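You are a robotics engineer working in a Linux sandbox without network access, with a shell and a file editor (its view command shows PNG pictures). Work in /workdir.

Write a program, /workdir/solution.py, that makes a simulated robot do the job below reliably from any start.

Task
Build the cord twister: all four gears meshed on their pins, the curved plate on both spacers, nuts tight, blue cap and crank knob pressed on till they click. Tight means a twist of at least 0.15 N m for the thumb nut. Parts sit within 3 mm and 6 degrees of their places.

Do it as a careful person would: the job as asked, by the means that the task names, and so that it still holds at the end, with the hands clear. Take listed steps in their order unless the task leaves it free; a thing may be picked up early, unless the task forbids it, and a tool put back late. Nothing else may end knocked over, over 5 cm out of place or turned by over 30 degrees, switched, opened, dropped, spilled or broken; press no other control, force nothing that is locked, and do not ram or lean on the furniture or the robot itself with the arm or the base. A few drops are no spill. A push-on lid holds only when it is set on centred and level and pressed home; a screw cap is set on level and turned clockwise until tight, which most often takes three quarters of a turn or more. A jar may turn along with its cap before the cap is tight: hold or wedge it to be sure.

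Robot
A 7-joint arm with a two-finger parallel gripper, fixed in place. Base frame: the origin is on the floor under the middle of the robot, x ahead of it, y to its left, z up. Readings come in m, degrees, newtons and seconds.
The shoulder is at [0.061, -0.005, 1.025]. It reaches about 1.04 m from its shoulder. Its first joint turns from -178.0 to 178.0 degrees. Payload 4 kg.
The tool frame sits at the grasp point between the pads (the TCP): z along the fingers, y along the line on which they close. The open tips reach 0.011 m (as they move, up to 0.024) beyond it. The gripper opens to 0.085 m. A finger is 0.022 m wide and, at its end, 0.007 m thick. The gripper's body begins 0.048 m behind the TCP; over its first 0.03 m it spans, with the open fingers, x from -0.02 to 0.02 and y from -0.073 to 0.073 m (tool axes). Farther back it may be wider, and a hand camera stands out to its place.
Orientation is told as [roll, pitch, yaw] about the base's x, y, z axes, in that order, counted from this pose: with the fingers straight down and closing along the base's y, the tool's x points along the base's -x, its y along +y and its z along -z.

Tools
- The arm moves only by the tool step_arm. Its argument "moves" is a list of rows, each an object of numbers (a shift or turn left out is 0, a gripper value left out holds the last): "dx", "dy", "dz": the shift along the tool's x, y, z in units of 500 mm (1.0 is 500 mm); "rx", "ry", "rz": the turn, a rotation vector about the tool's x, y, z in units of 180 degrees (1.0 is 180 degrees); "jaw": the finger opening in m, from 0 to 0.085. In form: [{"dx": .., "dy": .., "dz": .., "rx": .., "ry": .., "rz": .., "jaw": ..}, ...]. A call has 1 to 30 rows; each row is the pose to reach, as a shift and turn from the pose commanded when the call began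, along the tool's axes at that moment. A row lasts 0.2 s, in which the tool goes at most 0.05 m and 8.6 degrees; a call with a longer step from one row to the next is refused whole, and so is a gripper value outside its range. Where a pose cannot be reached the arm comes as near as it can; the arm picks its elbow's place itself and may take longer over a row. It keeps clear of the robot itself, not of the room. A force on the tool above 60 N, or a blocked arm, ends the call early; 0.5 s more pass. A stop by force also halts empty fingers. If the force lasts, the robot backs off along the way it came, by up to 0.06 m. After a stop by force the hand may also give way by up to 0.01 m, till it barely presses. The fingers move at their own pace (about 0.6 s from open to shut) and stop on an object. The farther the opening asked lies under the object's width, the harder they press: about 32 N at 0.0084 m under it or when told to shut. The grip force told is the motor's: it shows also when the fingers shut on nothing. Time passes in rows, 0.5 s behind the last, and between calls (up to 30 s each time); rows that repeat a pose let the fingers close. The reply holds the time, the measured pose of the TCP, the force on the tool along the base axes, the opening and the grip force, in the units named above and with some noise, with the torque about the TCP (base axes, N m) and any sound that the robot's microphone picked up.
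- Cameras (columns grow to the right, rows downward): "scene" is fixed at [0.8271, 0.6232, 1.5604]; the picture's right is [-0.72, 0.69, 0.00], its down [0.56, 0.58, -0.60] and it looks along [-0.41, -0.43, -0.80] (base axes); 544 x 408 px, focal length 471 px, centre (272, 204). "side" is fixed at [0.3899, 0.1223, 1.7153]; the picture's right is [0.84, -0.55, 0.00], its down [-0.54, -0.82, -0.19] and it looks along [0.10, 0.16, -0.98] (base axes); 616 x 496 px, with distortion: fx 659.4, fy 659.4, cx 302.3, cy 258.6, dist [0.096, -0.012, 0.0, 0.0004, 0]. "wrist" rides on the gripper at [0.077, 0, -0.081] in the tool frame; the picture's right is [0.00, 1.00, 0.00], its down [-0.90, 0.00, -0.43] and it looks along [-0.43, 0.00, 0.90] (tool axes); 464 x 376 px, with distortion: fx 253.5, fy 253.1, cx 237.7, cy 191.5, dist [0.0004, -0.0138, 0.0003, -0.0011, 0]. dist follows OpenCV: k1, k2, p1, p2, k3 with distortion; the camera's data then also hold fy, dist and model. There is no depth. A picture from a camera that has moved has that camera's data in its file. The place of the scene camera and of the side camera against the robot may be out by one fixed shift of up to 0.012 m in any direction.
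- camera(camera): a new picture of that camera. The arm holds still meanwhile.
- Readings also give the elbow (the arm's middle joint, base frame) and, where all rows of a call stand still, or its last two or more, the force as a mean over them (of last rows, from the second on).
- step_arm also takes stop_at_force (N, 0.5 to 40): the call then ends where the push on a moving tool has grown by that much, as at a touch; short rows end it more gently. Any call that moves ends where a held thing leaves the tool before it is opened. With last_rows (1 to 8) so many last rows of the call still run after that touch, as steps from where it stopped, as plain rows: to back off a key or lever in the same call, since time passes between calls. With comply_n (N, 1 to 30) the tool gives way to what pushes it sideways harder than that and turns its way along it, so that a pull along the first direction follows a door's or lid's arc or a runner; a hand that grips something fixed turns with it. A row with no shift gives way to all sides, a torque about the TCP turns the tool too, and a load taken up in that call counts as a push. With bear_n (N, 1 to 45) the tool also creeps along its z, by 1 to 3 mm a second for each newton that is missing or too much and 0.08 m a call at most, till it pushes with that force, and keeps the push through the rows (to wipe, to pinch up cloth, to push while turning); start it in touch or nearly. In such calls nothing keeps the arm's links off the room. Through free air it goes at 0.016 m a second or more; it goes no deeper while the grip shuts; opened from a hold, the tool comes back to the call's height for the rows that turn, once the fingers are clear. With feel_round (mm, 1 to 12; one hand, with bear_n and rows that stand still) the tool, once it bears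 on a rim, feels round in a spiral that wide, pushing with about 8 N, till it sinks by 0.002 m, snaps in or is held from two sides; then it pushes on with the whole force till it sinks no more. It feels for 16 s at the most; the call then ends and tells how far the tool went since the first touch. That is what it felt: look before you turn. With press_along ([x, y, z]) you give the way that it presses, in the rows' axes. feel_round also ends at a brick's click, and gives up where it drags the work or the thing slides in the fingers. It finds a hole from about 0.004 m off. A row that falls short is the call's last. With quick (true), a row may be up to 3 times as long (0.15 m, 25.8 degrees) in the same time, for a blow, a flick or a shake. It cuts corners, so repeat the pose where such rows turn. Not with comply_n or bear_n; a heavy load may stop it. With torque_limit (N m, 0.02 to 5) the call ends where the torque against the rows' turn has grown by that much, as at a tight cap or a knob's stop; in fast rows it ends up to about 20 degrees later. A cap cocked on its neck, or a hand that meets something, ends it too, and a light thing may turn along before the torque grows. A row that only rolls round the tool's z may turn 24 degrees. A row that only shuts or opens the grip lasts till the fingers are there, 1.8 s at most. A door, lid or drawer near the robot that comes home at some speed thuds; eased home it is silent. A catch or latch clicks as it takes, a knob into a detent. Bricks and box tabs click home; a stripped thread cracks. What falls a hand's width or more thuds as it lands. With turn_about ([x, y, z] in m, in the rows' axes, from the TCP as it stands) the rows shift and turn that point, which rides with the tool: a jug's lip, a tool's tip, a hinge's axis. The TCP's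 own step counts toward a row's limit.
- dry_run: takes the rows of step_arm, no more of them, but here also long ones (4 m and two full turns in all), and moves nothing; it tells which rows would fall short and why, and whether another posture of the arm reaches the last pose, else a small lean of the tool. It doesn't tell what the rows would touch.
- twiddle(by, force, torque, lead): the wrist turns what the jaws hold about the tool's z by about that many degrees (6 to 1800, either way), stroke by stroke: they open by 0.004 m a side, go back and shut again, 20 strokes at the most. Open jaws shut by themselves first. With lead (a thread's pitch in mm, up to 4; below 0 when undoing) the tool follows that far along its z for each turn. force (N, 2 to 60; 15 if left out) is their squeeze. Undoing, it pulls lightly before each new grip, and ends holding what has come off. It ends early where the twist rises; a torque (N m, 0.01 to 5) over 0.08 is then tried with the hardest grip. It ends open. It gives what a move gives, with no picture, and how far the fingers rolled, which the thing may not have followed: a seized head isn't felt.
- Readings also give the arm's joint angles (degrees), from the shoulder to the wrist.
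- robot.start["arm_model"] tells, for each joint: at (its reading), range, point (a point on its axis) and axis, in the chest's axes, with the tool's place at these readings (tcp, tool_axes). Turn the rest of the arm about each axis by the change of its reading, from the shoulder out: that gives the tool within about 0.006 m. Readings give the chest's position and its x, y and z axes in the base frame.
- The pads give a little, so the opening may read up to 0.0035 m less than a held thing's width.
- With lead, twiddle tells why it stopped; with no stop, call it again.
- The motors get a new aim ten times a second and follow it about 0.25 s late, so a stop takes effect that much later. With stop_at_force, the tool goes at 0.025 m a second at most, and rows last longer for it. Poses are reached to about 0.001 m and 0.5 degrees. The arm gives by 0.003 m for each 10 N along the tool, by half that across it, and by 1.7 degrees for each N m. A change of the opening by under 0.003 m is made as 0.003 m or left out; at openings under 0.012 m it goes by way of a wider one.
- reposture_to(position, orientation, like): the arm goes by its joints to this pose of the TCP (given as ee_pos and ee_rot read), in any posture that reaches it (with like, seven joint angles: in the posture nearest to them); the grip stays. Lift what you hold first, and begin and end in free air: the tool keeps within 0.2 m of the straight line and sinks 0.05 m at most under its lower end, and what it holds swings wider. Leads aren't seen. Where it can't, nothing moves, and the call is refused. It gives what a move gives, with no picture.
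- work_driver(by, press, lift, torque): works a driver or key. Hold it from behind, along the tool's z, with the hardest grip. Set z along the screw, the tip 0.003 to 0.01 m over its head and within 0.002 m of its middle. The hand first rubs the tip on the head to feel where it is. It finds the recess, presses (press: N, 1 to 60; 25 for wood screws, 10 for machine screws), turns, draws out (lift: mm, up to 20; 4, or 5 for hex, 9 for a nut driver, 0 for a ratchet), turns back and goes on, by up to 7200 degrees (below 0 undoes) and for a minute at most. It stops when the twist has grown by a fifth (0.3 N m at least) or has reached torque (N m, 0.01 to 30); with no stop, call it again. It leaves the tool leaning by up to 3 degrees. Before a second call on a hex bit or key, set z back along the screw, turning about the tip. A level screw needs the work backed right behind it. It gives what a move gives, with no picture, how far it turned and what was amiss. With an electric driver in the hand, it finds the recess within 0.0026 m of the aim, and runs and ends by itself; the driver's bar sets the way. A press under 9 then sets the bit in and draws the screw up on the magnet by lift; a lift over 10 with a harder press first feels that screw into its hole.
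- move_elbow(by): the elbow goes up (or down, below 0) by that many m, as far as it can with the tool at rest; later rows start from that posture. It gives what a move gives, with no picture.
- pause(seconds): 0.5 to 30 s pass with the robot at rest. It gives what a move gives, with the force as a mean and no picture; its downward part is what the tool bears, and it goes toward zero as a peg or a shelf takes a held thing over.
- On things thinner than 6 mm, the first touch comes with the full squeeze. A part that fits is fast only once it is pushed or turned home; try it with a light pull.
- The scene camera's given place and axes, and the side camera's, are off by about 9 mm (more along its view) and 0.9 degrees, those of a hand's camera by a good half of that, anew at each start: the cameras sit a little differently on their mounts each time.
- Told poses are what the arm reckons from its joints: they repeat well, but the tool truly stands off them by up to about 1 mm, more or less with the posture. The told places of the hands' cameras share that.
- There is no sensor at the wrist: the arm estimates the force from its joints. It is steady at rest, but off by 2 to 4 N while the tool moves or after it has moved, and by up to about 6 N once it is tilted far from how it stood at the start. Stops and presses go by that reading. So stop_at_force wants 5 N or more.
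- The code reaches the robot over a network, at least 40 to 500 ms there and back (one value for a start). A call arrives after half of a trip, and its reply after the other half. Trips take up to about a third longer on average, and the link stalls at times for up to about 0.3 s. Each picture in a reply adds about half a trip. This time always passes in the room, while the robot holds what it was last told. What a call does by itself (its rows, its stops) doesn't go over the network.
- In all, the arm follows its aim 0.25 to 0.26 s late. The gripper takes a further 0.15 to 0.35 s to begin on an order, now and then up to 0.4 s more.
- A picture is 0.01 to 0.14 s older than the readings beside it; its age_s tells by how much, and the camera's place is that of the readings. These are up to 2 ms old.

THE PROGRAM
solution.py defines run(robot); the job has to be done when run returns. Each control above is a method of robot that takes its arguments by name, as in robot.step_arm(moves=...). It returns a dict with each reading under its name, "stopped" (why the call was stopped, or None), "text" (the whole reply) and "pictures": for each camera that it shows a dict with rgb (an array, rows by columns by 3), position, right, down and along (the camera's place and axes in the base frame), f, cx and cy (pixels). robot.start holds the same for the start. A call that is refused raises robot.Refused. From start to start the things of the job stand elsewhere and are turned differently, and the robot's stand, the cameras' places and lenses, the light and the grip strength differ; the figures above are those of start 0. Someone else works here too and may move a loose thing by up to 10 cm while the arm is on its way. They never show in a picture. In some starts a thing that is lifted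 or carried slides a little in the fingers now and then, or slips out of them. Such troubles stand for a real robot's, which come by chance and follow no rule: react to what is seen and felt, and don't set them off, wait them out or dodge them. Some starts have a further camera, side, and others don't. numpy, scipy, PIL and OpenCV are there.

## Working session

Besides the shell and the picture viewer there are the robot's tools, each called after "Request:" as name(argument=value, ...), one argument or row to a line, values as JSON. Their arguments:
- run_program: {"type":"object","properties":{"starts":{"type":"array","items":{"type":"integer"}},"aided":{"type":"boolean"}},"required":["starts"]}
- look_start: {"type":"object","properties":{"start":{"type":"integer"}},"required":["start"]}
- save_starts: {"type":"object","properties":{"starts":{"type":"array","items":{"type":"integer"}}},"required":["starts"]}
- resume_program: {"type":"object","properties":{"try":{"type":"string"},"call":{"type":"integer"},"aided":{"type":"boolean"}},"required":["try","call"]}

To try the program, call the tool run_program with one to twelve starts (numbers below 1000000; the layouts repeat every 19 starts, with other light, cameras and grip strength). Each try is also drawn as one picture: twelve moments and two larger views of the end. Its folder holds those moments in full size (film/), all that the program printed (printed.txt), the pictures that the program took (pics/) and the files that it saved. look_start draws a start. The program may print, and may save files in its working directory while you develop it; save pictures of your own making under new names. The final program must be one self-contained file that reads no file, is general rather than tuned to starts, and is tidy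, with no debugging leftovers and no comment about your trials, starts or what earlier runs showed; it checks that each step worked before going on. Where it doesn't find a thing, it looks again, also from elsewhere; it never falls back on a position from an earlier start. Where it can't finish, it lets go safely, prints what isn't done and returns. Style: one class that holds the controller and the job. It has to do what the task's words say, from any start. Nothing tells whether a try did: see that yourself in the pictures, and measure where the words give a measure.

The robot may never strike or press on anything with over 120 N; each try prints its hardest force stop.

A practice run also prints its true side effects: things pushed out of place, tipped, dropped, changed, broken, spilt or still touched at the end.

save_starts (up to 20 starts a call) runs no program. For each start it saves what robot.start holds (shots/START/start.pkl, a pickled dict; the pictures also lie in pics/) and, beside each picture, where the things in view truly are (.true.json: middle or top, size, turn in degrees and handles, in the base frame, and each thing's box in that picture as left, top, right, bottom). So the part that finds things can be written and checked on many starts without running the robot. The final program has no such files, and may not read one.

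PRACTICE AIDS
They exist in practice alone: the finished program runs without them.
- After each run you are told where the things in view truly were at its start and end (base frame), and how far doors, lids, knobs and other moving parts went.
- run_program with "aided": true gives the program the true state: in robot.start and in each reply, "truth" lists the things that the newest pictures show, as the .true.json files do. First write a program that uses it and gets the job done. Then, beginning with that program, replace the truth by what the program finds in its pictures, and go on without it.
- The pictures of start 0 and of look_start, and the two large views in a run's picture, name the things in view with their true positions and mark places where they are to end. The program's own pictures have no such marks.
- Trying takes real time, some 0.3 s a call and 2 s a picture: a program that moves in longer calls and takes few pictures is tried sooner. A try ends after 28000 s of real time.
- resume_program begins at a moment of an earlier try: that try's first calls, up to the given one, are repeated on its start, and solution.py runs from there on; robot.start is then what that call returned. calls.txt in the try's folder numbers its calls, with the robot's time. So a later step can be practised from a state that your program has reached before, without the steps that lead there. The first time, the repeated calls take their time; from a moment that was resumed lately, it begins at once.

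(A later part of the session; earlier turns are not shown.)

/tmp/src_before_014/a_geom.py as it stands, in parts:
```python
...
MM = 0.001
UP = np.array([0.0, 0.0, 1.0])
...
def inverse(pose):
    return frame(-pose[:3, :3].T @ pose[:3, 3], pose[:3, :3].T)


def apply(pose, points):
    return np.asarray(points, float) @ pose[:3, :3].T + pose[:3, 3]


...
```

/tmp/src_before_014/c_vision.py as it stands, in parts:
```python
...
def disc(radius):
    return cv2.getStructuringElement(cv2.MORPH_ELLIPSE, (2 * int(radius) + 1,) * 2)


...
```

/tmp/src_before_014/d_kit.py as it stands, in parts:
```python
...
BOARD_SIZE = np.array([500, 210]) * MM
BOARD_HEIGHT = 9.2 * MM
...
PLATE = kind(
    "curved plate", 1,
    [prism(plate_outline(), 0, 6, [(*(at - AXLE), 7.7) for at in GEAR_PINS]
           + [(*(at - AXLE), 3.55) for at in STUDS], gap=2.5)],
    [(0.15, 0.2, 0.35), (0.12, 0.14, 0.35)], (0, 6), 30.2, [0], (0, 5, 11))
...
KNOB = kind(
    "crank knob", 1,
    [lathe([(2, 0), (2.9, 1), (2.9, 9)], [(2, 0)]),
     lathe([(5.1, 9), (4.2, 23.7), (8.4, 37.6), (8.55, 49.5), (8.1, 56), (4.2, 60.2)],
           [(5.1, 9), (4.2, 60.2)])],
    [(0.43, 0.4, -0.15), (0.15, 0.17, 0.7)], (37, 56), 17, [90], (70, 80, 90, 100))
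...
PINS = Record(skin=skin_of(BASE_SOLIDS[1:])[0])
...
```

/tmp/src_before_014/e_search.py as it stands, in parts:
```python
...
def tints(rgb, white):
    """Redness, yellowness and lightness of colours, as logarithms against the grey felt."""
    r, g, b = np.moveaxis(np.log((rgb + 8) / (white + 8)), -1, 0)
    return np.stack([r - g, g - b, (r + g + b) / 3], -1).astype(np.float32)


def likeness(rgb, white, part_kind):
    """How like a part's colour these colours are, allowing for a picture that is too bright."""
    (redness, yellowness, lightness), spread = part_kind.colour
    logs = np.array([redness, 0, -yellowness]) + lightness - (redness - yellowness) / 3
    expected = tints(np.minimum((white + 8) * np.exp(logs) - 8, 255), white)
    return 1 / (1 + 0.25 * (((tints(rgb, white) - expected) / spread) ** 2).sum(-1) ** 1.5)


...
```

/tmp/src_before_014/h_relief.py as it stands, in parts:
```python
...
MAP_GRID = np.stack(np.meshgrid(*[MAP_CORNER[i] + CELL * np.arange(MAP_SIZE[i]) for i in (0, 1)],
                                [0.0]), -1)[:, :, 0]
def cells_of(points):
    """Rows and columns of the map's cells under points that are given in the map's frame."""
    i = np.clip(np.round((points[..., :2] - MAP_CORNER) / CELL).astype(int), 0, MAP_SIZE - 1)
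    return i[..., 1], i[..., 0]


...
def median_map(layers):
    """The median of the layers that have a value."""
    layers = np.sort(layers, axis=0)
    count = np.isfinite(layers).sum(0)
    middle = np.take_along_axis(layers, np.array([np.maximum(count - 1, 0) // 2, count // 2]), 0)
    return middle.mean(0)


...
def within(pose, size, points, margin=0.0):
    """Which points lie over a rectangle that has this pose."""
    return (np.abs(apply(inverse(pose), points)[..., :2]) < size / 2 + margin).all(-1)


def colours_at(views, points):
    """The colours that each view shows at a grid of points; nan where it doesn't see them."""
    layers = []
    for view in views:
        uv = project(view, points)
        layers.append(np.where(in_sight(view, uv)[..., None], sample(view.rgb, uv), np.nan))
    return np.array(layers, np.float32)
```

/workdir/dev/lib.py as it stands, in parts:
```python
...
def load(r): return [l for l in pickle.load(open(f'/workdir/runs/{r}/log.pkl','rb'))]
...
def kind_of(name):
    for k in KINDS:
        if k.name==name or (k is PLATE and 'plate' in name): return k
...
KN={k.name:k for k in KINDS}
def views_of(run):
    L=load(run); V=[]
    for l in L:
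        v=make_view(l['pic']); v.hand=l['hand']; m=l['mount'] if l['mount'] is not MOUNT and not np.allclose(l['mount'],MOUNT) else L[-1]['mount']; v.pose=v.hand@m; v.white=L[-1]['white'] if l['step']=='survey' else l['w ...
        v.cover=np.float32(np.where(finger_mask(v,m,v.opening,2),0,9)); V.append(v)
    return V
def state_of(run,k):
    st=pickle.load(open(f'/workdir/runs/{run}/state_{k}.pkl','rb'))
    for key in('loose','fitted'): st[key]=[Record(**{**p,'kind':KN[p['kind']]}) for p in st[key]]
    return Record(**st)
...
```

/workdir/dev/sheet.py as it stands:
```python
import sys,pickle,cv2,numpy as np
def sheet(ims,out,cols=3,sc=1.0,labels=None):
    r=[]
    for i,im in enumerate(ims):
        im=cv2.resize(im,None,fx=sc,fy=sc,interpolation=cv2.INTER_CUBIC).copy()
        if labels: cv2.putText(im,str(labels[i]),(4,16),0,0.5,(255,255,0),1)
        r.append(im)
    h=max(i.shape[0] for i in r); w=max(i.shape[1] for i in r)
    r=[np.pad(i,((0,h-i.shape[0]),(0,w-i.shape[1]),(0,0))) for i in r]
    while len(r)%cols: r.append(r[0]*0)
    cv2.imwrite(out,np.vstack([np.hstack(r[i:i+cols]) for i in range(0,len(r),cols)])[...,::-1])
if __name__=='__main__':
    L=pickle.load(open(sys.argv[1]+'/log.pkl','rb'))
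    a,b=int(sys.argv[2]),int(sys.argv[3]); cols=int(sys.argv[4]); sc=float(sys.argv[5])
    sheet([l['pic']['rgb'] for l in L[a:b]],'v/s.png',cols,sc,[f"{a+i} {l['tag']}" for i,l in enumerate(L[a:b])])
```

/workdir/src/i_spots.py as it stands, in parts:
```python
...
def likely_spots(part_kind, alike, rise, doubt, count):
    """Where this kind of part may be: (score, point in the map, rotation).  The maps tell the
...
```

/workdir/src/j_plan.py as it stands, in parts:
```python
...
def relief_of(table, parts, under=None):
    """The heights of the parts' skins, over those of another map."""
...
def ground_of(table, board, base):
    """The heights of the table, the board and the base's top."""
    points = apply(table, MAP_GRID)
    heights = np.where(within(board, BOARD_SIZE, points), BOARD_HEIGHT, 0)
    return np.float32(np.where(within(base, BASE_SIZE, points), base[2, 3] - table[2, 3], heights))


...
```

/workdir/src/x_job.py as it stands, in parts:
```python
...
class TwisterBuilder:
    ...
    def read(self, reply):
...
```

```bash
cd /workdir; cat dev/hl.sh dev/lg.sh dev/pv.py; cat runs/016_start199/printed.txt | head -30; dev/hl.sh 016_start199 0 2000 150 | grep -n "STEP\|RECOVER\|plate" | head -60
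```

```text
#!/bin/bash
/workdir/dev/lg.sh $1 $2 $3 ${4:-150} | grep -v ' \. \| gap [0-9-]*\.[0-9] \['
#!/bin/bash
# lg.sh run from to
awk -v a=$2 -v b=$3 '{c=substr($1,2)+0; if(c>=a&&c<=b) print}' /workdir/runs/$1/log.txt | sed 's/  */ /g; s/<fit<do_step.*z\(-\?[0-9]\)/ z\1/; s/<fit<do_[a-z<]*//; s/<fit[a-z<_]*//; s/, /,/g; s/stopped in row \([0-9]*\): the force on the tool changed.*/STOP\1/' | cut -c1-${4:-150}
exec(open('/workdir/dev/lib.py').read())
# pv.py run scale idx... ('o' suffix: overlay found, 'c' crop about found)
V=views_of(sys.argv[1]); sc=float(sys.argv[2]); ims=[]
for a in sys.argv[3:]:
    i=int(a.rstrip('oc')); v=V[i]; f=next((w.l['found'] for w in V[i:i+3] if 'found' in w.l),None)
    K=KN[f[0]] if f else None; it=[(K.solids,f[1])] if 'o' in a else ()
    if 'c' in a: r=int(max(K.radius,K.top/2)*1.5*250/np.linalg.norm(f[1][:3,3]-v.pose[:3,3]))+15; ims.append(crop(v,apply(f[1],K.middle),r,160*sc/r,it))
    elif it: ims.append(overlay(v,[(S,inverse(v.pose)@P) for S,P in it],sc=sc,box=(0,0,464,376)))
    else: ims.append(cv2.resize(v.rgb.astype(np.uint8),None,fx=sc,fy=sc))
sheet(ims,'/workdir/v/a.png',min(len(ims),int(1400//max(i.shape[1] for i in ims))),1.,sys.argv[3:])
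white hook gear: no white hook gear was found that can be taken
curved plate: no curved plate was found that can be taken
curved plate: no curved plate was found that can be taken
curved plate: no curved plate was found that can be taken
curved plate: no curved plate was found that can be taken
curved plate: no curved plate was found that can be taken
curved plate: no curved plate was found that can be taken
curved plate: no curved plate was found that can be taken
Not done, as the curved plate couldn't be fitted. Still to be fitted: curved plate, thumb nut, thumb nut, blue hub cap, crank knob.
3:c38 t44 ==== STEP big red gear 0 real 104
11:c71 t109 ==== STEP white hook gear 0 real 202
19:c105 t156 ==== STEP white hook gear 1 real 282
27:c140 t201 ==== STEP white hook gear 2 real 353
29:c149 t210 #### RECOVER 1
41:c216 t300 ==== STEP black spacer 0 real 551
49:c251 t347 ==== STEP black spacer 1 real 626
57:c288 t411 ==== STEP curved plate 0 real 745
58:c288 t411 #### RECOVER 1
61:c317 t438 #### RECOVER 2
64:c345 t468 #### RECOVER 3
67:c373 t499 #### RECOVER 4
70:c401 t528 #### RECOVER 5
73:c428 t556 #### RECOVER 6
```

```bash
cd /workdir; ls runs/016_start207 runs/016_start207/film; cat runs/016_start207/printed.txt | head; cat src/e_search.py src/i_spots.py
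```

```text
runs/016_start207:
calls.txt
film
film.png
log.pkl
log.txt
pics
printed.txt
solution.py
state_0.pkl
state_1.pkl
state_10.pkl
state_2.pkl
state_3.pkl
state_4.pkl
state_5.pkl
state_6.pkl
state_7.pkl
state_8.pkl
state_9.pkl

runs/016_start207/film:
00_0s.png
01_33s.png
02_92s.png
03_119s.png
04_166s.png
05_208s.png
06_287s.png
07_366s.png
08_506s.png
09_745s.png
10_1024s.png
11_1102s.png
The cord twister is built.

# ---------------------------------------------------------------- finding a part's pose

def tints(rgb, white):
    """Redness, yellowness and lightness of colours, as logarithms against the grey felt."""
    r, g, b = np.moveaxis(np.log((rgb + 8) / (white + 8)), -1, 0)
    return np.stack([r - g, g - b, (r + g + b) / 3], -1).astype(np.float32)


def likeness(rgb, white, part_kind):
    """How like a part's colour these colours are, allowing for a picture that is too bright."""
    (redness, yellowness, lightness), spread = part_kind.colour
    logs = np.array([redness, 0, -yellowness]) + lightness - (redness - yellowness) / 3
    expected = tints(np.minimum((white + 8) * np.exp(logs) - 8, 255), white)
    return 1 / (1 + 0.25 * (((tints(rgb, white) - expected) / spread) ** 2).sum(-1) ** 1.5)


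def clue_maps(view, part_kind, middle, reach):
    """Round a pixel: how strong the edges are in eight directions, then the colour's likeness."""
    size = 2 * reach + 1
    patch = cv2.getRectSubPix(view.rgb, (size, size), tuple(map(float, middle)))
    patch = cv2.GaussianBlur(patch, (0, 0), 0.7)
    level = cv2.GaussianBlur(patch.mean(2), (0, 0), 3) + 40
    gx, gy = (cv2.Sobel(patch, -1, *d) / (4 * level[..., None]) for d in ((1, 0), (0, 1)))
    xx, xy, yy = (gx * gx).sum(2), (gx * gy).sum(2), (gy * gy).sum(2)
    maps = []
    for a in np.arange(8) * np.pi / 8:
        c, s = np.cos(a), np.sin(a)
        across = c * c * xx + 2 * c * s * xy + s * s * yy
        maps.append(across / (across + 4 * (xx + yy - across) + 0.15 ** 2))
    maps.append(likeness(patch, view.white, part_kind))
    spots = np.stack(np.meshgrid(*[np.arange(size) - reach] * 2), -1) + middle
    return np.where(in_sight(view, spots), np.array(maps), 0.15).astype(np.float32)


def attitudes(part_kind):
    """Rotations that sample the ways in which a part may rest."""
    step = 10 if part_kind is KNOB else 20
    phases = {10: (0, 9, 18, 27), 24: (0, 5, 10)}.get(part_kind.teeth, [0])
    found = []
    for tilt in part_kind.tilts:
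        count = max(1, int(round(360 * np.sin(np.radians(tilt)) / step)))
        count = max(count, 8) if 0 < tilt < 180 else count
        found += [turn(tilt * direction(a)) @ turn([0, 0, phase])
                  for a in np.arange(count) * 360 / count for phase in phases]
    return found


def resting(part_kind, spot, rotation):
    """The pose of a part that is turned so, with its middle over a spot on level ground."""
    lowest = (part_kind.skin @ rotation[2]).min()
    return frame(spot - rotation @ part_kind.middle * [1, 1, 0] - lowest * UP, rotation)


def search_poses(views, part_kind, poses, spread):
    """Each pose, shifted by up to spread to where it best explains the pictures, after its
    score; the best come first."""
    steps = [np.linspace(-s, s, 2 * int(round(s / (1.2 * MM))) + 1) for s in spread]
    middle = np.mean([apply(pose, part_kind.middle) for pose in poses], 0)
    places = middle + np.stack(np.meshgrid(*steps), -1).reshape(-1, 3)
    size = np.linalg.norm(part_kind.skin - part_kind.middle, axis=1).max()
    looks = []
    for view in views:
        centre = np.round(project(view, middle))
        shifts = np.round(project(view, places) - centre).astype(int)
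        slack = np.abs(shifts).max()
        extent = int(1.5 * size * view.focal[0] / apply(inverse(view.pose), middle)[2]) + 3
        maps = clue_maps(view, part_kind, centre, extent + slack)
        windows = np.lib.stride_tricks.sliding_window_view(maps, (2 * slack + 1,) * 2, (1, 2))
        looks.append((view, centre, shifts + slack, extent, windows))
    results = []
    for pose in poses:
        total = 0
        for view, centre, shifts, extent, windows in looks:
            local = inverse(view.pose) @ pose
            uv, normal = trace(view, local, visible_edges(part_kind.rough, inverse(local)[:3, 3]))
            bins = np.round(np.arctan2(normal[:, 1], normal[:, 0]) * 8 / np.pi).astype(int) % 8
            core = pixels(view, apply(local, part_kind.core))
            for layer, spots, weight in ((bins, uv, 1.0), (8, core, 0.5)):
                x, y = np.clip(np.round(spots - centre).astype(int) + extent, 0, 2 * extent).T
                total = total + weight * windows[layer, y, x].mean(0)[shifts[:, 1], shifts[:, 0]]
        best = total.argmax()
        results.append((total[best] / len(views), shifted(pose, places[best] - middle)))
    return sorted(results, key=lambda result: -result[0])


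FREE = (3, 3, 3, 8, 8, 10)
LEVEL = (3, 3, 1, 0.01, 0.01, 10)


def refine_pose(views, part_kind, pose, sigma, reaches=(3.5, 2.5, 2, 1.5, 1.5), solids=None,
                pivot=None):
    """Fits a part's pose to the edges.  Returns it with a score between 0 and about 1.
    sigma tells how far it may shift and turn in the pivot's frame."""
    pivot = frame(apply(pose, part_kind.middle)) if pivot is None else pivot
    solids = solids or part_kind.solids

    def pose_at(values):
        return nudged(pivot, values) @ inverse(pivot) @ pose

    def layout(values):
        return [(view, solids, inverse(view.pose) @ pose_at(values)) for view in views]

    values, shares = fit_edges(layout, np.zeros(6), sigma, reaches)
    if np.isnan(shares).all():
        return pose, 0.0
    colour = []
    for view, _, local in layout(values):
        uv = pixels(view, apply(local, part_kind.core))
        uv = uv[in_sight(view, uv)]
        if len(uv):
            colour.append(likeness(sample(view.rgb, uv[None]), view.white, part_kind).mean())
    return pose_at(values), np.nanmean(shares) + 0.3 * (np.mean(colour or [0]) - 0.5)


def fit_part(views, part_kind, pose, sigma):
    """As refine_pose, but it also tries the turns that bring small details into place."""
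    if part_kind is NUT:
        pose, _ = refine_pose(views, NUT, pose, sigma, (3.5, 2.5, 2), NUT.rough)
        return max((refine_pose(views, NUT, pose @ spin(a), sigma, (2, 1.5, 1.5))
                    for a in (0, 7.5, 15)), key=lambda fit: fit[1])
    pose, score = refine_pose(views, part_kind, pose, sigma)
    if part_kind is RED_GEAR:
        pose = max((pose @ spin(a) for a in range(0, 360, 15)),
                   key=lambda turned: crank_hole_shade(views, turned))
    return pose, score


def crank_hole_shade(views, gear):
    """How much darker than its rim the place is where this pose has the red gear's crank hole."""
    shades = []
    for view in views:
        rings = [circle(r * MM, CRANK_HOLE[2] * MM, CRANK_HOLE[:2] * MM)[:, :3] for r in (1.5, 5.5)]
        inner, outer = (project(view, apply(gear, ring)) for ring in rings)
        if in_sight(view, outer).all():
            hole, rim = (sample(view.rgb, uv[None])[0, :, 0] + 10 for uv in (inner, outer))
            shades.append(np.log(np.percentile(rim, 30) / hole.mean()))
    return np.mean(shades or [0])


# ---------------------------------------------------------------- where parts may be

def footprint(part_kind, rotation):
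    """Filters for the mean within a part's outline, and for that in a ring round it."""
    points = (part_kind.skin - part_kind.middle) @ rotation.T
    reach = int(np.abs(points[:, :2]).max() / CELL) + 9
    x, y = np.round(points[:, :2] / CELL).astype(int).T + reach
    filled = np.zeros((2 * reach + 1,) * 2, np.uint8)
    filled[y, x] = 1
    inner = cv2.erode(filled, disc(1))
    ring = cv2.dilate(filled, disc(7)) - cv2.dilate(filled, disc(2))
    return np.float32(inner / inner.sum()), np.float32(ring / ring.sum())


def likely_spots(part_kind, alike, rise, doubt, count):
    """Where this kind of part may be: (score, point in the map, rotation).  The maps tell the
    colour's likeness, the rise over all that is known, and what to take off the score."""
    raised = 0.1 + 0.9 / (1 + np.exp((4 * MM - rise) / (1.5 * MM)))
    tallest = max(part_kind.top, 2 * part_kind.radius) if part_kind.width < 20 * MM else 32 * MM
    evidence = raised * (0.15 + 0.85 * np.nan_to_num(alike))
    evidence = np.float32(evidence * (rise < tallest + 8 * MM))
    if part_kind is KNOB:
        rotations = [turn([0, 0, yaw]) @ turn([0, 90, 0]) for yaw in range(0, 360, 15)]
    else:
        rotations = [turn([0, 0, yaw]) for yaw in range(0, 360, 4 if part_kind is PLATE else 360)]
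    crowding = np.float32(0.7 * evidence + 0.3 * raised)
    scores = np.array([cv2.filter2D(evidence, -1, inner) - cv2.filter2D(crowding, -1, ring)
                       for inner, ring in (footprint(part_kind, r) for r in rotations)])
    best, score = scores.argmax(0), scores.max(0) - doubt
    spots = []
    for _ in range(count):
        at = np.unravel_index(score.argmax(), score.shape)
        spots.append((score[at], MAP_GRID[at], rotations[best[at]]))
        apart = 40 * MM if part_kind is KNOB else 1.6 * part_kind.radius
        score[np.linalg.norm(MAP_GRID - MAP_GRID[at], axis=2) < apart] = -1
    return spots


def best_views(views, point, count=3):
    """The views that show a point clear of the fingers, and from nearest."""
    margin = np.array([direction(a) for a in range(0, 360, 90)]) * 15 * MM
    seeing = [view for view in views if in_sight(view, project(view, point + margin)).all()]
    return sorted(seeing, key=lambda view: np.linalg.norm(view.pose[:3, 3] - point))[:count]


def unrest(part_kind, pose, ground):
    """By how much a pose, given in the map's frame, sinks in, floats or would topple."""
    skin = apply(pose, part_kind.skin)
    under = np.array([ground[cells_of(skin + CELL * direction(a))] for a in range(0, 360, 90)])
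    sunk, gaps = (under.min(0) - skin[:, 2]).max(), skin[:, 2] - under.max(0)
    if part_kind is PLATE:
        return max(sunk - 1.5 * MM, gaps.min() - 10 * MM, 0)
    touching = skin[gaps < max(gaps.min(), 0) + 1.2 * MM, :2]
    feet = cv2.convexHull(np.float32(touching / MM))
    over = -cv2.pointPolygonTest(feet, tuple(apply(pose, part_kind.middle)[:2] / MM), True) * MM
    return max(sunk - 1.5 * MM, gaps.min() - 1.5 * MM, 0) + np.clip(over - MM, 0, 5 * MM)


def settled(part_kind, pose):
    """The pose turned into the nearest way of resting on level ground, if one is near."""
    axis = pose[:3, 2]
    tilt = min(part_kind.rests, key=lambda rest: abs(rest - tilt_of(pose)))
    if abs(tilt - tilt_of(pose)) > 18:
        return None
    wanted = turn(tilt * direction(heading(axis) + 90)) @ UP
    pivot = frame(apply(pose, part_kind.middle))
    return frame(pivot[:3, 3], swing(axis, wanted)) @ inverse(pivot) @ pose


def is_lying(part):
    return 90 in part.kind.rests and abs(tilt_of(part.pose) - 90) < 20


def misfit(part_kind, pose, heights):
    """How ill a pose, given in the map's frame, agrees with the measured heights.  A smooth
    round back is measured too low, nearer to the height of its outline."""
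    skin = apply(pose, part_kind.skin)
    rows, columns = cells_of(skin)
    measured = heights[rows.min():rows.max() + 1, columns.min():columns.max() + 1]
    top = np.zeros_like(measured)
    np.maximum.at(top, (rows - rows.min(), columns - columns.min()), np.float32(skin[:, 2]))
    inner = cv2.erode(np.uint8(top > 0), disc(1), borderValue=0) > 0
    slack = 4 * MM if is_lying(Record(kind=part_kind, pose=pose)) else 0
    errors = np.maximum(measured - top, top - slack - measured)[inner] / MM
    errors = np.clip(np.nan_to_num(errors, nan=4), 0, 8)
    return 0.04 * max(errors.mean() - 2.5, 0) if inner.any() else 0.0


def peg_tint(views, knob):
    """How far from grey the pictures are where this pose has the knob's steel peg."""
    peg = apply(knob, np.outer(np.linspace(2, 6.5, 6), UP) * MM)
    seen = [tints(sample(view.rgb, project(view, peg)[None])[0], view.white) for view in views]
    return np.median(np.abs(np.vstack(seen)[:, :2]).sum(1))


def identify(views, part_kind, spot, rotation, site, slack):
    """The part that may rest round a spot of the map, with its pose and how well that fits.
    The site has the map's frame (table), its ground and its measured heights."""
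    reach = np.linalg.norm(MAP_GRID - spot * [1, 1, 0], axis=2) < part_kind.radius + slack
    low, high = site.ground[reach].min(), site.ground[reach].max()
    high += 8 * MM if part_kind is PLATE else 0
    place = apply(site.table, [*spot[:2], (low + high) / 2])
    rotations = attitudes(part_kind)
    if part_kind is PLATE:
        rotations = [r @ turn([0, 0, heading(rotation[:, 0]) + a])
                     for r in rotations for a in (-3, 0, 3)]
    to_map = inverse(site.table)

    def unlikelihood(pose):
        return (misfit(part_kind, to_map @ pose, site.heights)
                + min(0.02 * unrest(part_kind, to_map @ pose, site.ground) / MM, 0.2))

    found = search_poses(views, part_kind, [resting(part_kind, place, r) for r in rotations],
                         (slack, slack, (high - low) / 2 + MM))
    starts = [pose for _, pose in found if tilt_of(pose) < 1][:1]
    apart = min(17, np.degrees(4 * MM / part_kind.radius))
    for _, pose in sorted(found[:60], key=lambda f: 0.5 * unlikelihood(f[1]) - f[0]):
        if len(starts) < 6 and all(angle_between(pose[:3, 2], p[:3, 2]) > apart for p in starts):
            starts.append(pose)
    parts = []
    for start in starts:
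        fits = [(*fit_part(views, part_kind, start, FREE), 0.0)]
        level = settled(part_kind, start if tilt_of(start) < 1 else fits[0][0])
        if level is not None:
            fits.append((*fit_part(views, part_kind, level, LEVEL), 0.04))
        for pose, score, credit in fits:
            score += credit - unlikelihood(pose)
            if part_kind is KNOB:
                score -= np.clip(0.7 * (peg_tint(views, pose) - 0.25), 0, 0.3)
            if part_kind is SPACER and tilt_of(pose) > 100:
                pose = pose @ SPACER_FLIP
            parts.append(Record(kind=part_kind, pose=pose, score=score))
    return max(parts, key=lambda part: part.score)


def overlap(a, b):
    """Whether two parts would take up the same room."""
    return any(inside(q.kind.bulk, apply(inverse(q.pose) @ p.pose, p.kind.core)).mean() > 0.08
               for p, q in ((a, b), (b, a)))
```

```bash
cd /workdir; dev/hl.sh 016_start199 0 40 260; dev/hl.sh 016_start199 280 460 260; python3 dev/pv.py 016_start199 1.4 10 11 12 13
```

```text
c38 t44 CAL True [-9.4 0.8 2.3] [0.3 0.2 0. ] [489.7 348.7 780.4]
c38 t44 STOCK acer:62/83@251,444 nut:70/74@430,274 acer:70/69@425,571 cap:64/71@259,398 nut:63/66@622,56 gear:60/59@537,449 gear:45/67@307,606 knob:45/62@411,257 gear:47/54@678,109 nut:54/36@538,133 acer:40/47@543,171 gear:57/18@344,528 knob:35/30@768,411
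c38 t44 ==== STEP big red gear 0 real 104
c288 t411 REFIT True [64. 56. 55. 44. 62. 60.] [-1.4 -1.8 0.1] yaw -0.1 phase 0.3
c288 t411 SEEN p83 black spacer 0.68 [-0.1 0.9 -0.5] err [-1.5 0.7 -0.6] tilt 2/0
c288 t411 ==== STEP curved plate 0 real 745
c288 t411 #### RECOVER 1
c317 t438 REFIT True [62. 65. 66. 58. 54. 51.] [ 1. 1.9 -0.4] yaw 0.0 phase -0.0
c317 t438 STOCK cap:66/77@259,399 nut:66/74@429,274 nut:63/67@623,57 knob:47/62@411,257 knob:41/22@444,386
c317 t438 #### RECOVER 2
c345 t468 REFIT True [67. 68. 61. 60. 63. 52.] [ 0.1 -0.2 0.4] yaw -0.1 phase 0.1
c345 t468 STOCK nut:62/68@623,57 cap:62/66@260,399 nut:52/70@430,275 knob:35/41@705,256 knob:45/22@760,321 cap:16/39@356,531
c345 t468 #### RECOVER 3
c373 t499 REFIT True [65. 63. 65. 48. 56. 56.] [ 0.3 0.1 -0.4] yaw -0.1 phase 0.1
c373 t499 STOCK nut:63/75@430,274 cap:63/70@259,398 nut:57/61@623,57 knob:42/54@411,256 nut:33/27@526,131 knob:39/18@446,386 knob:33/23@752,315
c373 t499 #### RECOVER 4
c401 t528 REFIT True [68. 61. 67. 56. 56. 55.] [-0.4 0.1 0.4] yaw 0.1 phase -0.1
c401 t528 STOCK cap:67/76@259,398 nut:69/74@430,275 nut:56/66@623,57 knob:46/60@410,257 nut:31/40@456,520 knob:32/28@768,412
c401 t528 #### RECOVER 5
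c428 t556 REFIT True [67. 68. 62. 60. 64. 51.] [ 0.1 0.1 -0.2] yaw -0.1 phase -0.0
c428 t556 STOCK nut:71/68@622,56 cap:63/75@259,398 nut:55/71@430,275 knob:40/59@411,257
c428 t556 #### RECOVER 6
c455 t586 REFIT True [64. 64. 68. 52. 56. 56.] [ 0.1 -0.2 -0.3] yaw 0.0 phase 0.0
c455 t586 STOCK cap:63/74@258,398 nut:63/73@430,274 nut:55/64@623,57 knob:43/58@411,256 nut:29/39@457,520 cap:15/44@356,517 knob:36/20@753,313
c456 t596 END real 1059
```

View /workdir/v/a.png

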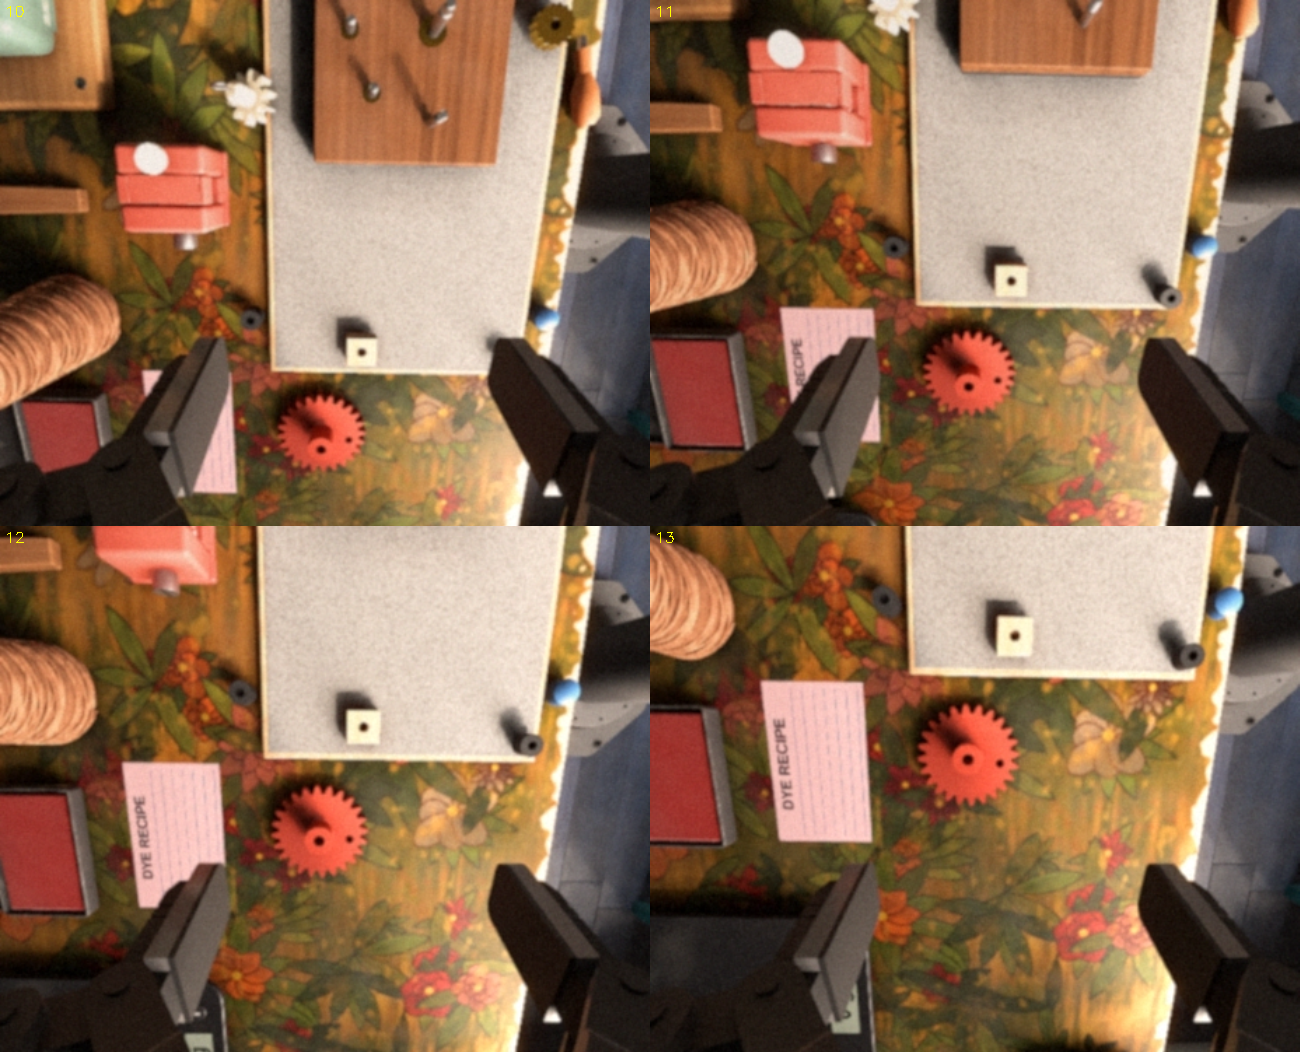

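```bash
cd /workdir; python3 dev/pv.py 016_start199 1.4 3 4 5 6; cat > /tmp/t.py <<'E'
exec(open('/workdir/dev/lib.py').read())
V=views_of('016_start199'); 
for v in V[2:8]:
    print([ (t['name'],t.get('centre'),t.get('yaw'),t.get('tilt')) for t in v.l['truth'] if 'plate' in t['name']])
E
python3 /tmp/t.py
```

```text
[('curved keeper plate', [0.647, 0.223, 0.77], -135.0, 0)]
[('curved keeper plate', [0.647, 0.223, 0.77], -135.0, 0)]
[('curved keeper plate', [0.647, 0.223, 0.77], -135.0, 0)]
[('curved keeper plate', [0.647, 0.223, 0.77], -135.0, 0)]
[('curved keeper plate', [0.647, 0.223, 0.77], -135.0, 0)]
[('curved keeper plate', [0.647, 0.223, 0.77], -135.0, 0)]
```

View /workdir/v/a.png

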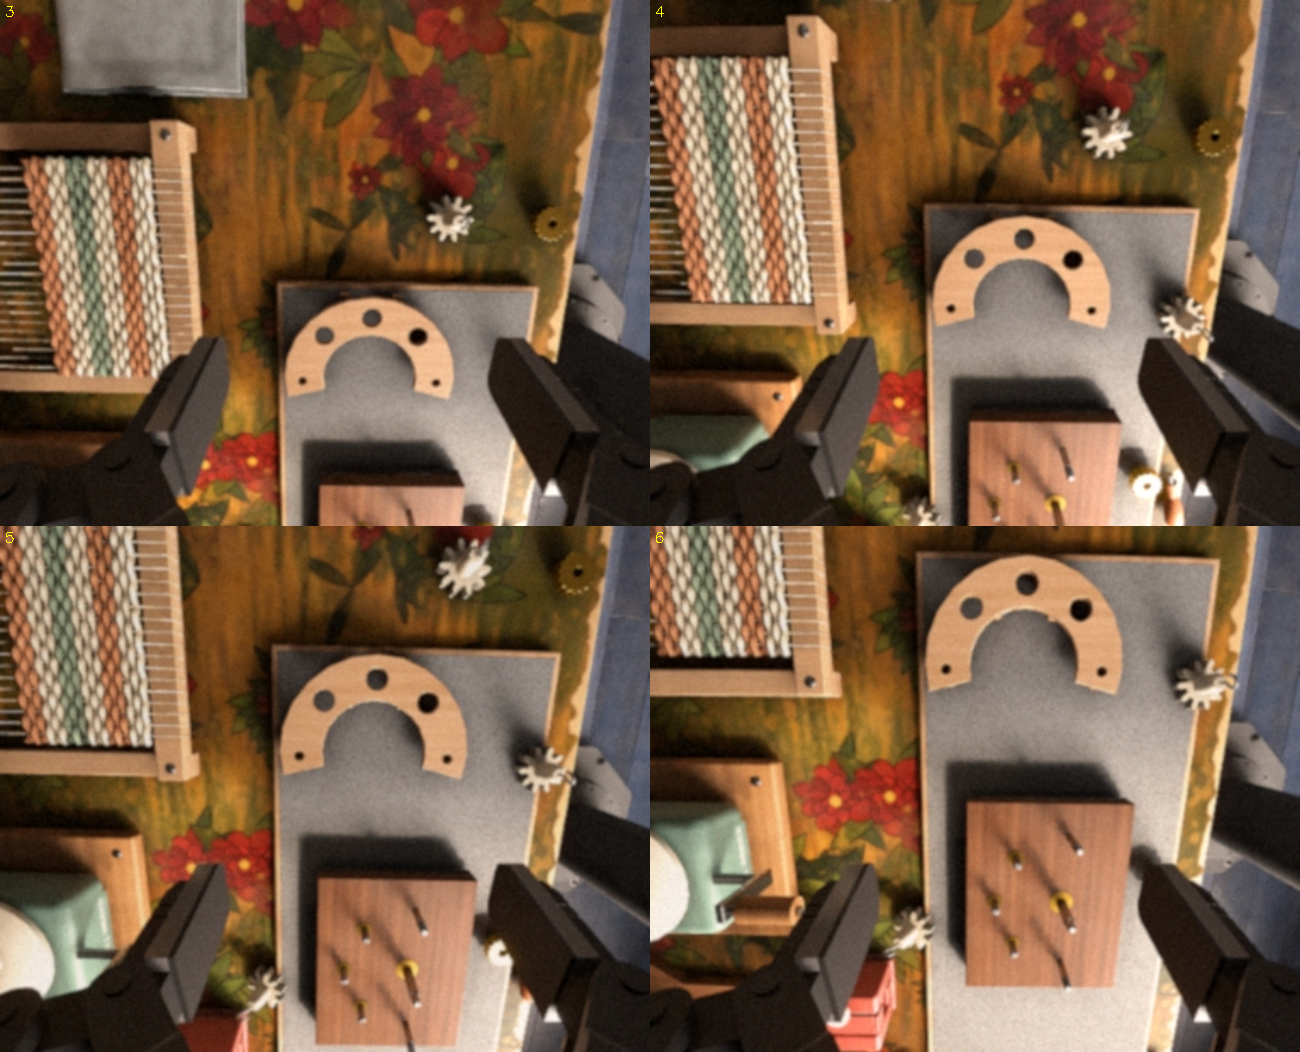

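```bash
cd /workdir; cat dev/u9.py; echo ------; cat dev/u10.py; cat > /tmp/t.py <<'E'
exec(open('/workdir/dev/lib.py').read())
run='016_start199'; V=views_of(run); st=state_of(run,0)
S=[v for v in V[:20] if v.l['tag']=='sweep']
for v in S: v.white=st.white
print('white',st.white)
g=ground_of(st.table,st.board,st.base); pts=apply(st.table,MAP_GRID); meas=np.nan_to_num(st.heights)
level=np.clip(meas-MM,g+7*MM,g+25*MM); col=median_map(colours_at(S,pts+level[...,None]*UP))
r,c=cells_of(apply(inverse(st.table),[.647+.02,.223-.02,.77])); print(tints(col[r-3:r+3,c-3:c+3],st.white).mean((0,1)))
al=likeness(col,st.white,PLATE)
print([(round(float(s),2),apply(st.table,p).round(3)) for s,p,R in likely_spots(PLATE,al,meas-g,0*g,3)])
ims=[np.uint8(np.nan_to_num(col))[::-1],np.uint8(np.dstack([np.nan_to_num(al)*255]*3))[::-1],cv2.applyColorMap(np.uint8(np.clip((meas-g)/.02,0,1)*255),cv2.COLORMAP_TURBO)[::-1,:,::-1]]
sheet([np.ascontiguousarray(i) for i in ims],'/workdir/v/a.png',2,1.4,['col','alike','rise'])
E
export OMP_NUM_THREADS=1; python3 /tmp/t.py
```

```text
exec(open('/workdir/dev/lib.py').read())
for n in map(int,sys.argv[1:]):
    d=mapped(n); c=np.load(f'dev/col_{n}.npz'); tint=np.nan_to_num(tints(c['C'],c['white']),nan=9); t0=time.time()
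    for v in d.V: v.white=c['white']
    ground=np.float32(c['ground']); ground[within(d.base,BASE_SIZE,apply(d.table,MAP_GRID))]=BOARD_HEIGHT+BASE_HEIGHT
    rise=np.nan_to_num(d.H)-ground; rise[within(d.base,BASE_SIZE,apply(d.table,MAP_GRID),2*MM)]=0
    res=[]; outside=(np.abs(apply(inverse(d.board)@d.table,MAP_GRID)[...,:2])-BOARD_SIZE/2).max(-1); doubt=np.clip((outside-.09)*8,0,.4)
    for K in KINDS:
        T=[t for t in d.T if kind_of(t['name']) is K]
        for sc,p,R in likely_spots(K,likeness(c['C'],c['white'],K),rise,doubt,K.count+2):
            w=apply(d.table,p+.01*UP); W=best_views(d.S,w)
            if len(W)<2 or sc<.15: continue
            part=identify(W,K,p,d.table[:3,:3]@R,Record(table=d.table,ground=ground,heights=d.H),12*MM)
            ctr=apply(part.pose,[0,.0254,.003] if K is PLATE else [0,0,K.top/2]); t=min(T,key=lambda t:np.linalg.norm(ctr-t['centre']))
            res.append((K.name,sc,part.score,(ctr-t['centre'])*1000,tilt_of(part.pose),t['tilt'],part.pose,wrap(heading(part.pose[:3,0])-t['yaw'])))
    pickle.dump(res,open(f'dev/det_{n}.pkl','wb')); print(n,'%.0fs'%(time.time()-t0),end=' ')
------
exec(open('/workdir/dev/lib.py').read())
for K in KINDS:
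    T=[];F=[];B=[]
    for n in range(19):
        k=0
        for nm,sc,ps,e,ti,tt,P,dy in pickle.load(open(f'dev/det_{n}.pkl','rb')):
            if nm!=K.name: continue
            e=np.linalg.norm(e)
            if K is SPACER: tt=min(tt,180-tt); ti=min(ti,180-ti)
            if e>20: F.append((sc+ps,'%d:%02d/%02d'%(n,sc*100,ps*100)))
            else:
                T.append((sc+ps,'%d:%02d/%02d'%(n,sc*100,ps*100))); k+=1
                if e>3 or abs(ti-tt)>8 or K in(RED_GEAR,PLATE) and abs(dy)>2: B.append('%d:e%d t%d:%d y%d'%(n,e,ti,tt,dy))
        if k!=K.count: B.append('%d:COUNT%d'%(n,k))
    print(K.name,'| true low',*[t[1] for t in sorted(T)[:5]],'| false high',*[t[1] for t in sorted(F)[::-1][:4]],'|',*B)
white [219.31 199.84 183.82]
[ 0.09  0.09 -1.04]
[(0.11, array([0.5 , 0.41, 0.75])), (0.08, array([0.32, 0.48, 0.75])), (0.08, array([0.58, 0.15, 0.75]))]
```

View /workdir/v/a.png

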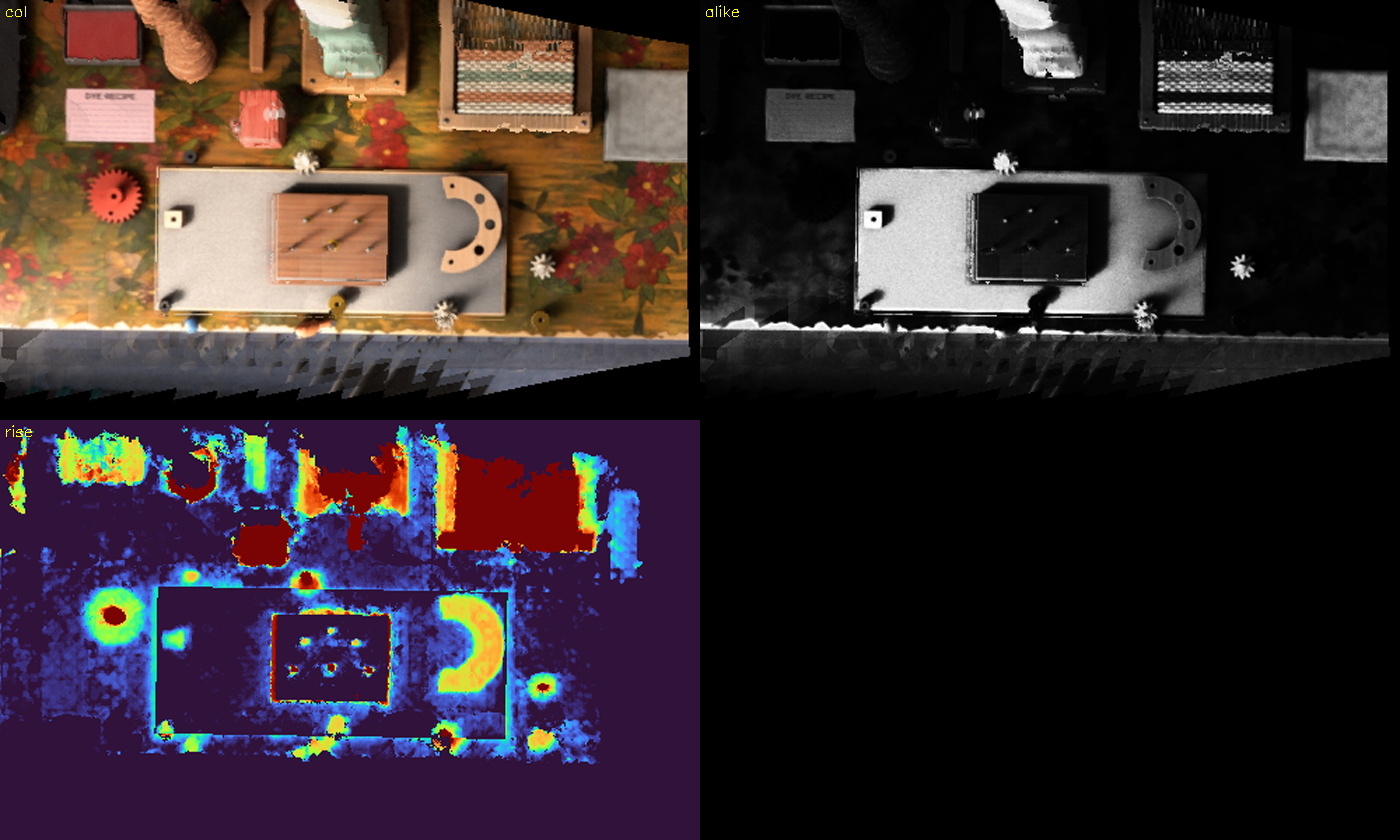

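```bash
cd /workdir; nproc; ls runs | tr '\n' ' '; cat > dev/d1.py <<'E'
exec(open('/workdir/dev/lib.py').read())
import os
for run in sys.argv[1:]:
    if not os.path.exists(f'runs/{run}/state_0.pkl'): continue
    V=views_of(run); st=state_of(run,0)
    S=[v for v in V if v.l['tag']=='sweep' and v.l['step']=='survey'][-13:]
    if not S or not S[0].l['truth']: continue
    g=ground_of(st.table,st.board,st.base); pts=apply(st.table,MAP_GRID); meas=np.nan_to_num(st.heights)
    level=np.clip(meas-MM,g+7*MM,g+25*MM); col=median_map(colours_at(S,pts+level[...,None]*UP))
    felt=(within(st.board,BOARD_SIZE,pts,-0.01)&(np.abs(meas-BOARD_HEIGHT)<3*MM))
    built=relief_of(st.table,[Record(kind=PINS,pose=st.base)],g)
    rise=meas-np.where(built>BOARD_HEIGHT+MM,cv2.dilate(built,disc(1)),built)
    outside=(np.abs(apply(inverse(st.board),pts)[...,:2])-BOARD_SIZE/2).max(-1); doubt=np.clip((outside-0.09)*8,0,0.4)
    T=[]
    for v in S:
        for t in v.l['truth']:
            if 'centre' in t and kind_of(t['name']) and not any(u['name']==t['name'] and np.linalg.norm(np.array(u['centre'])-t['centre'])<.004 for u in T): T.append(t)
    pickle.dump(dict(col=col,felt=felt,rise=rise,doubt=doubt,T=T,table=st.table),open(f'/tmp/stock_{run}.pkl','wb'))
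E
export OMP_NUM_THREADS=1; ls runs | grep "^01[1-6]" | xargs -P 8 -n 3 python3 dev/d1.py; ls /tmp/stock_* | wc -l
```

```text
2
002_start1 003_start0 004_start0 005_start1 005_start13 005_start15 005_start17 005_start18 005_start5 006_start12 007_start12 007_start31 007_start50 007_start69 008_start114 008_start115 008_start116 008_start118 008_start119 008_start120 008_start122 008_start123 008_start124 008_start127 008_start129 008_start131 009_start117 009_start121 009_start125 009_start126 009_start128 009_start130 009_start132 010_start12 010_start3 011_start1 011_start12 011_start3 011_start5 012_start114 012_start115 012_start116 012_start118 012_start120 012_start121 012_start122 012_start123 012_start124 012_start125 012_start127 012_start128 013_start0 013_start114 013_start122 013_start133 013_start141 013_start152 013_start160 013_start8 014_start8 015_start0 015_start114 015_start122 015_start133 015_start141 015_start152 015_start160 015_start8 016_start190 016_start191 016_start192 016_start194 016_start196 016_start197 016_start198 016_start199 016_start205 016_start206 016_start207 016_start208 11xargs: python3: terminated by signal 9
xargs: python3: terminated by signal 9
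```

```bash
cd /workdir; export OMP_NUM_THREADS=1; free -g | head -2; pkill -f d1.py; sed -i 's/    if not os.path.exists(f.runs\/{run}\/state_0.pkl.): continue/    if not os.path.exists(f"runs\/{run}\/state_0.pkl") or os.path.exists(f"\/tmp\/stock_{run}.pkl"): continue/' dev/d1.py; time (ls runs | grep "^01[1-6]" | xargs -P 2 -n 1 python3 dev/d1.py); ls /tmp/stock_* | wc -l
```

```text
               total        used        free      shared  buff/cache   available
Mem:               3           0           3           0           0           3
28
real	0m28.098s
user	0m46.490s
sys	0m7.542s
```

```bash
cd /workdir; export OMP_NUM_THREADS=1; cat > dev/d2.py <<'E'
exec(open('/workdir/dev/lib.py').read())
def local_white(col,felt):
    w=cv2.GaussianBlur(np.float32(felt&np.isfinite(col[...,0])).sum(0)[None],(0,0),20)[0]
    s=cv2.GaussianBlur(np.float32(np.nan_to_num(col)*felt[...,None]).sum(0)[None],(0,0),20)[0]
    ok=w>4; x=np.arange(len(w))
    return np.stack([np.interp(x,x[ok],s[ok,c]/w[ok]) for c in range(3)],-1).astype(np.float32)
if __name__=='__main__':
  R={}
  for f in sorted(glob.glob('/tmp/stock_*.pkl')):
    d=Record(**pickle.load(open(f,'rb'))); w0=np.nanmedian(d.col[d.felt],0); w1=local_white(d.col,d.felt)
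    for t in d.T:
        K=kind_of(t['name']); p=apply(inverse(d.table),t['centre'])
        near=(np.linalg.norm(MAP_GRID-p*[1,1,0],axis=2)<(K.radius if K is not KNOB else .02))&(d.rise>4*MM)&np.isfinite(d.col[...,0])
        if near.sum()<4: continue
        c=np.median(d.col[near],0); R.setdefault(K.name,[]).append((f[-12:-4],tints(c,w0),tints(c,w1[cells_of(p)[1]]),likeness(c,w0,K),likeness(c,w1[cells_of(p)[1]],K)))
  for k,v in R.items():
    print(k,len(v),KN[k].colour.ravel())
    for j in (1,2):
        a=np.array([x[j] for x in v]); l=np.array([x[j+2] for x in v]); print('   med',np.median(a,0),'sd',a.std(0),'min',a.min(0),'max',a.max(0),'alike',np.percentile(l,[0,5,20,50]))
E
python3 dev/d2.py
```

```text
big red gear 28 [ 0.9   0.05 -0.1   0.35  0.15  0.8 ]
   med [ 0.81  0.17 -0.35] sd [0.11 0.04 0.17] min [ 0.49  0.12 -0.66] max [ 0.96  0.25 -0.06] alike [0.53 0.54 0.63 0.84]
   med [ 0.82  0.18 -0.31] sd [0.11 0.04 0.15] min [ 0.51  0.12 -0.66] max [ 0.96  0.25 -0.08] alike [0.5  0.55 0.6  0.84]
white hook gear 84 [0.02 0.06 0.3  0.12 0.15 0.4 ]
   med [0.05 0.1  0.03] sd [0.02 0.03 0.14] min [-0.    0.03 -0.47] max [0.14 0.18 0.21] alike [0.29 0.44 0.75 0.89]
   med [0.05 0.1  0.14] sd [0.03 0.03 0.15] min [-0.    0.03 -0.39] max [0.14 0.17 0.54] alike [0.39 0.76 0.88 0.93]
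black spacer 56 [ 0.02  0.   -0.8   0.13  0.15  0.5 ]
   med [ 0.02  0.01 -0.63] sd [0.02 0.03 0.24] min [-0.   -0.02 -1.34] max [ 0.09  0.18 -0.25] alike [0.52 0.77 0.92 0.98]
   med [ 0.02  0.01 -0.6 ] sd [0.02 0.03 0.23] min [-0.02 -0.02 -1.21] max [ 0.09  0.18 -0.12] alike [0.6  0.8  0.89 0.98]
curved plate 28 [0.15 0.2  0.35 0.12 0.14 0.35]
   med [0.18 0.24 0.15] sd [0.06 0.02 0.09] min [-0.02  0.15 -0.2 ] max [0.22 0.25 0.33] alike [0.18 0.39 0.67 0.84]
   med [0.19 0.23 0.22] sd [0.06 0.02 0.06] min [-0.01  0.15  0.07] max [0.22 0.25 0.32] alike [0.72 0.78 0.88 0.94]
thumb nut 56 [ 0.25  0.95 -0.6   0.15  0.35  0.8 ]
   med [ 0.26  0.95 -0.59] sd [0.03 0.09 0.31] min [ 0.18  0.61 -1.23] max [ 0.36  1.14 -0.11] alike [0.75 0.84 0.93 0.97]
   med [ 0.25  0.94 -0.49] sd [0.03 0.09 0.3 ] min [ 0.17  0.6  -1.26] max [0.34 1.13 0.09] alike [0.79 0.84 0.91 0.98]
blue hub cap 28 [-0.45 -0.33  0.    0.25  0.2   0.8 ]
   med [-0.37 -0.33 -0.25] sd [0.06 0.04 0.16] min [-0.47 -0.41 -0.79] max [-0.17 -0.24 -0.03] alike [0.65 0.76 0.94 0.97]
   med [-0.37 -0.33 -0.27] sd [0.06 0.04 0.15] min [-0.47 -0.39 -0.56] max [-0.18 -0.24  0.12] alike [0.7  0.82 0.92 0.97]
crank knob 28 [ 0.43  0.4  -0.15  0.15  0.17  0.7 ]
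   med [ 0.38  0.38 -0.56] sd [0.11 0.09 0.25] min [ 0.24  0.19 -0.93] max [ 0.71  0.57 -0.06] alike [0.28 0.47 0.62 0.75]
   med [ 0.37  0.37 -0.53] sd [0.11 0.09 0.29] min [ 0.23  0.18 -0.88] max [0.71 0.57 0.05] alike [0.29 0.45 0.65 0.75]
```

```bash
cd /workdir; export OMP_NUM_THREADS=1; cat > /tmp/t.py <<'E'
exec(open('/workdir/dev/lib.py').read())
L=load('016_start207'); last=None
for i,l in enumerate(L):
    for t in l['truth'] or []:
        if 'winder' in t['name'] or 'crank' in t['name'] and 'knob' not in t['name']:
            s=str({k:v for k,v in t.items() if k not in('box',)})
            if s[:400]!=last and (last is None or t['name'] in last): print(i,l['call'],l['tag'],l['step'],s[:400]); last=s[:400]
E
python3 /tmp/t.py | head -20
```

```text
0 2 find_the_work survey {'name': 'winder crank', 'centre': [0.776, 0.12, 0.837], 'handles': [[0.764, 0.12, 0.846]], 'moves': 'turns', 'axis': [1.0, 0.0, 0.0], 'pivot': [0.824, 0.12, 0.808], 'now': 0.0, 'shut_open': [0.0, 360.0]}
66 240 close_views acer1 {'name': 'winder crank', 'centre': [0.776, 0.137, 0.832], 'handles': [[0.764, 0.142, 0.839]], 'moves': 'turns', 'axis': [1.0, 0.0, 0.0], 'pivot': [0.824, 0.12, 0.808], 'now': -35.7, 'shut_open': [0.0, 360.0]}
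67 243 close_views late0 {'name': 'winder crank', 'centre': [0.776, 0.139, 0.83], 'handles': [[0.764, 0.144, 0.837]], 'moves': 'turns', 'axis': [1.0, 0.0, 0.0], 'pivot': [0.824, 0.12, 0.808], 'now': -40.3, 'shut_open': [0.0, 360.0]}
```

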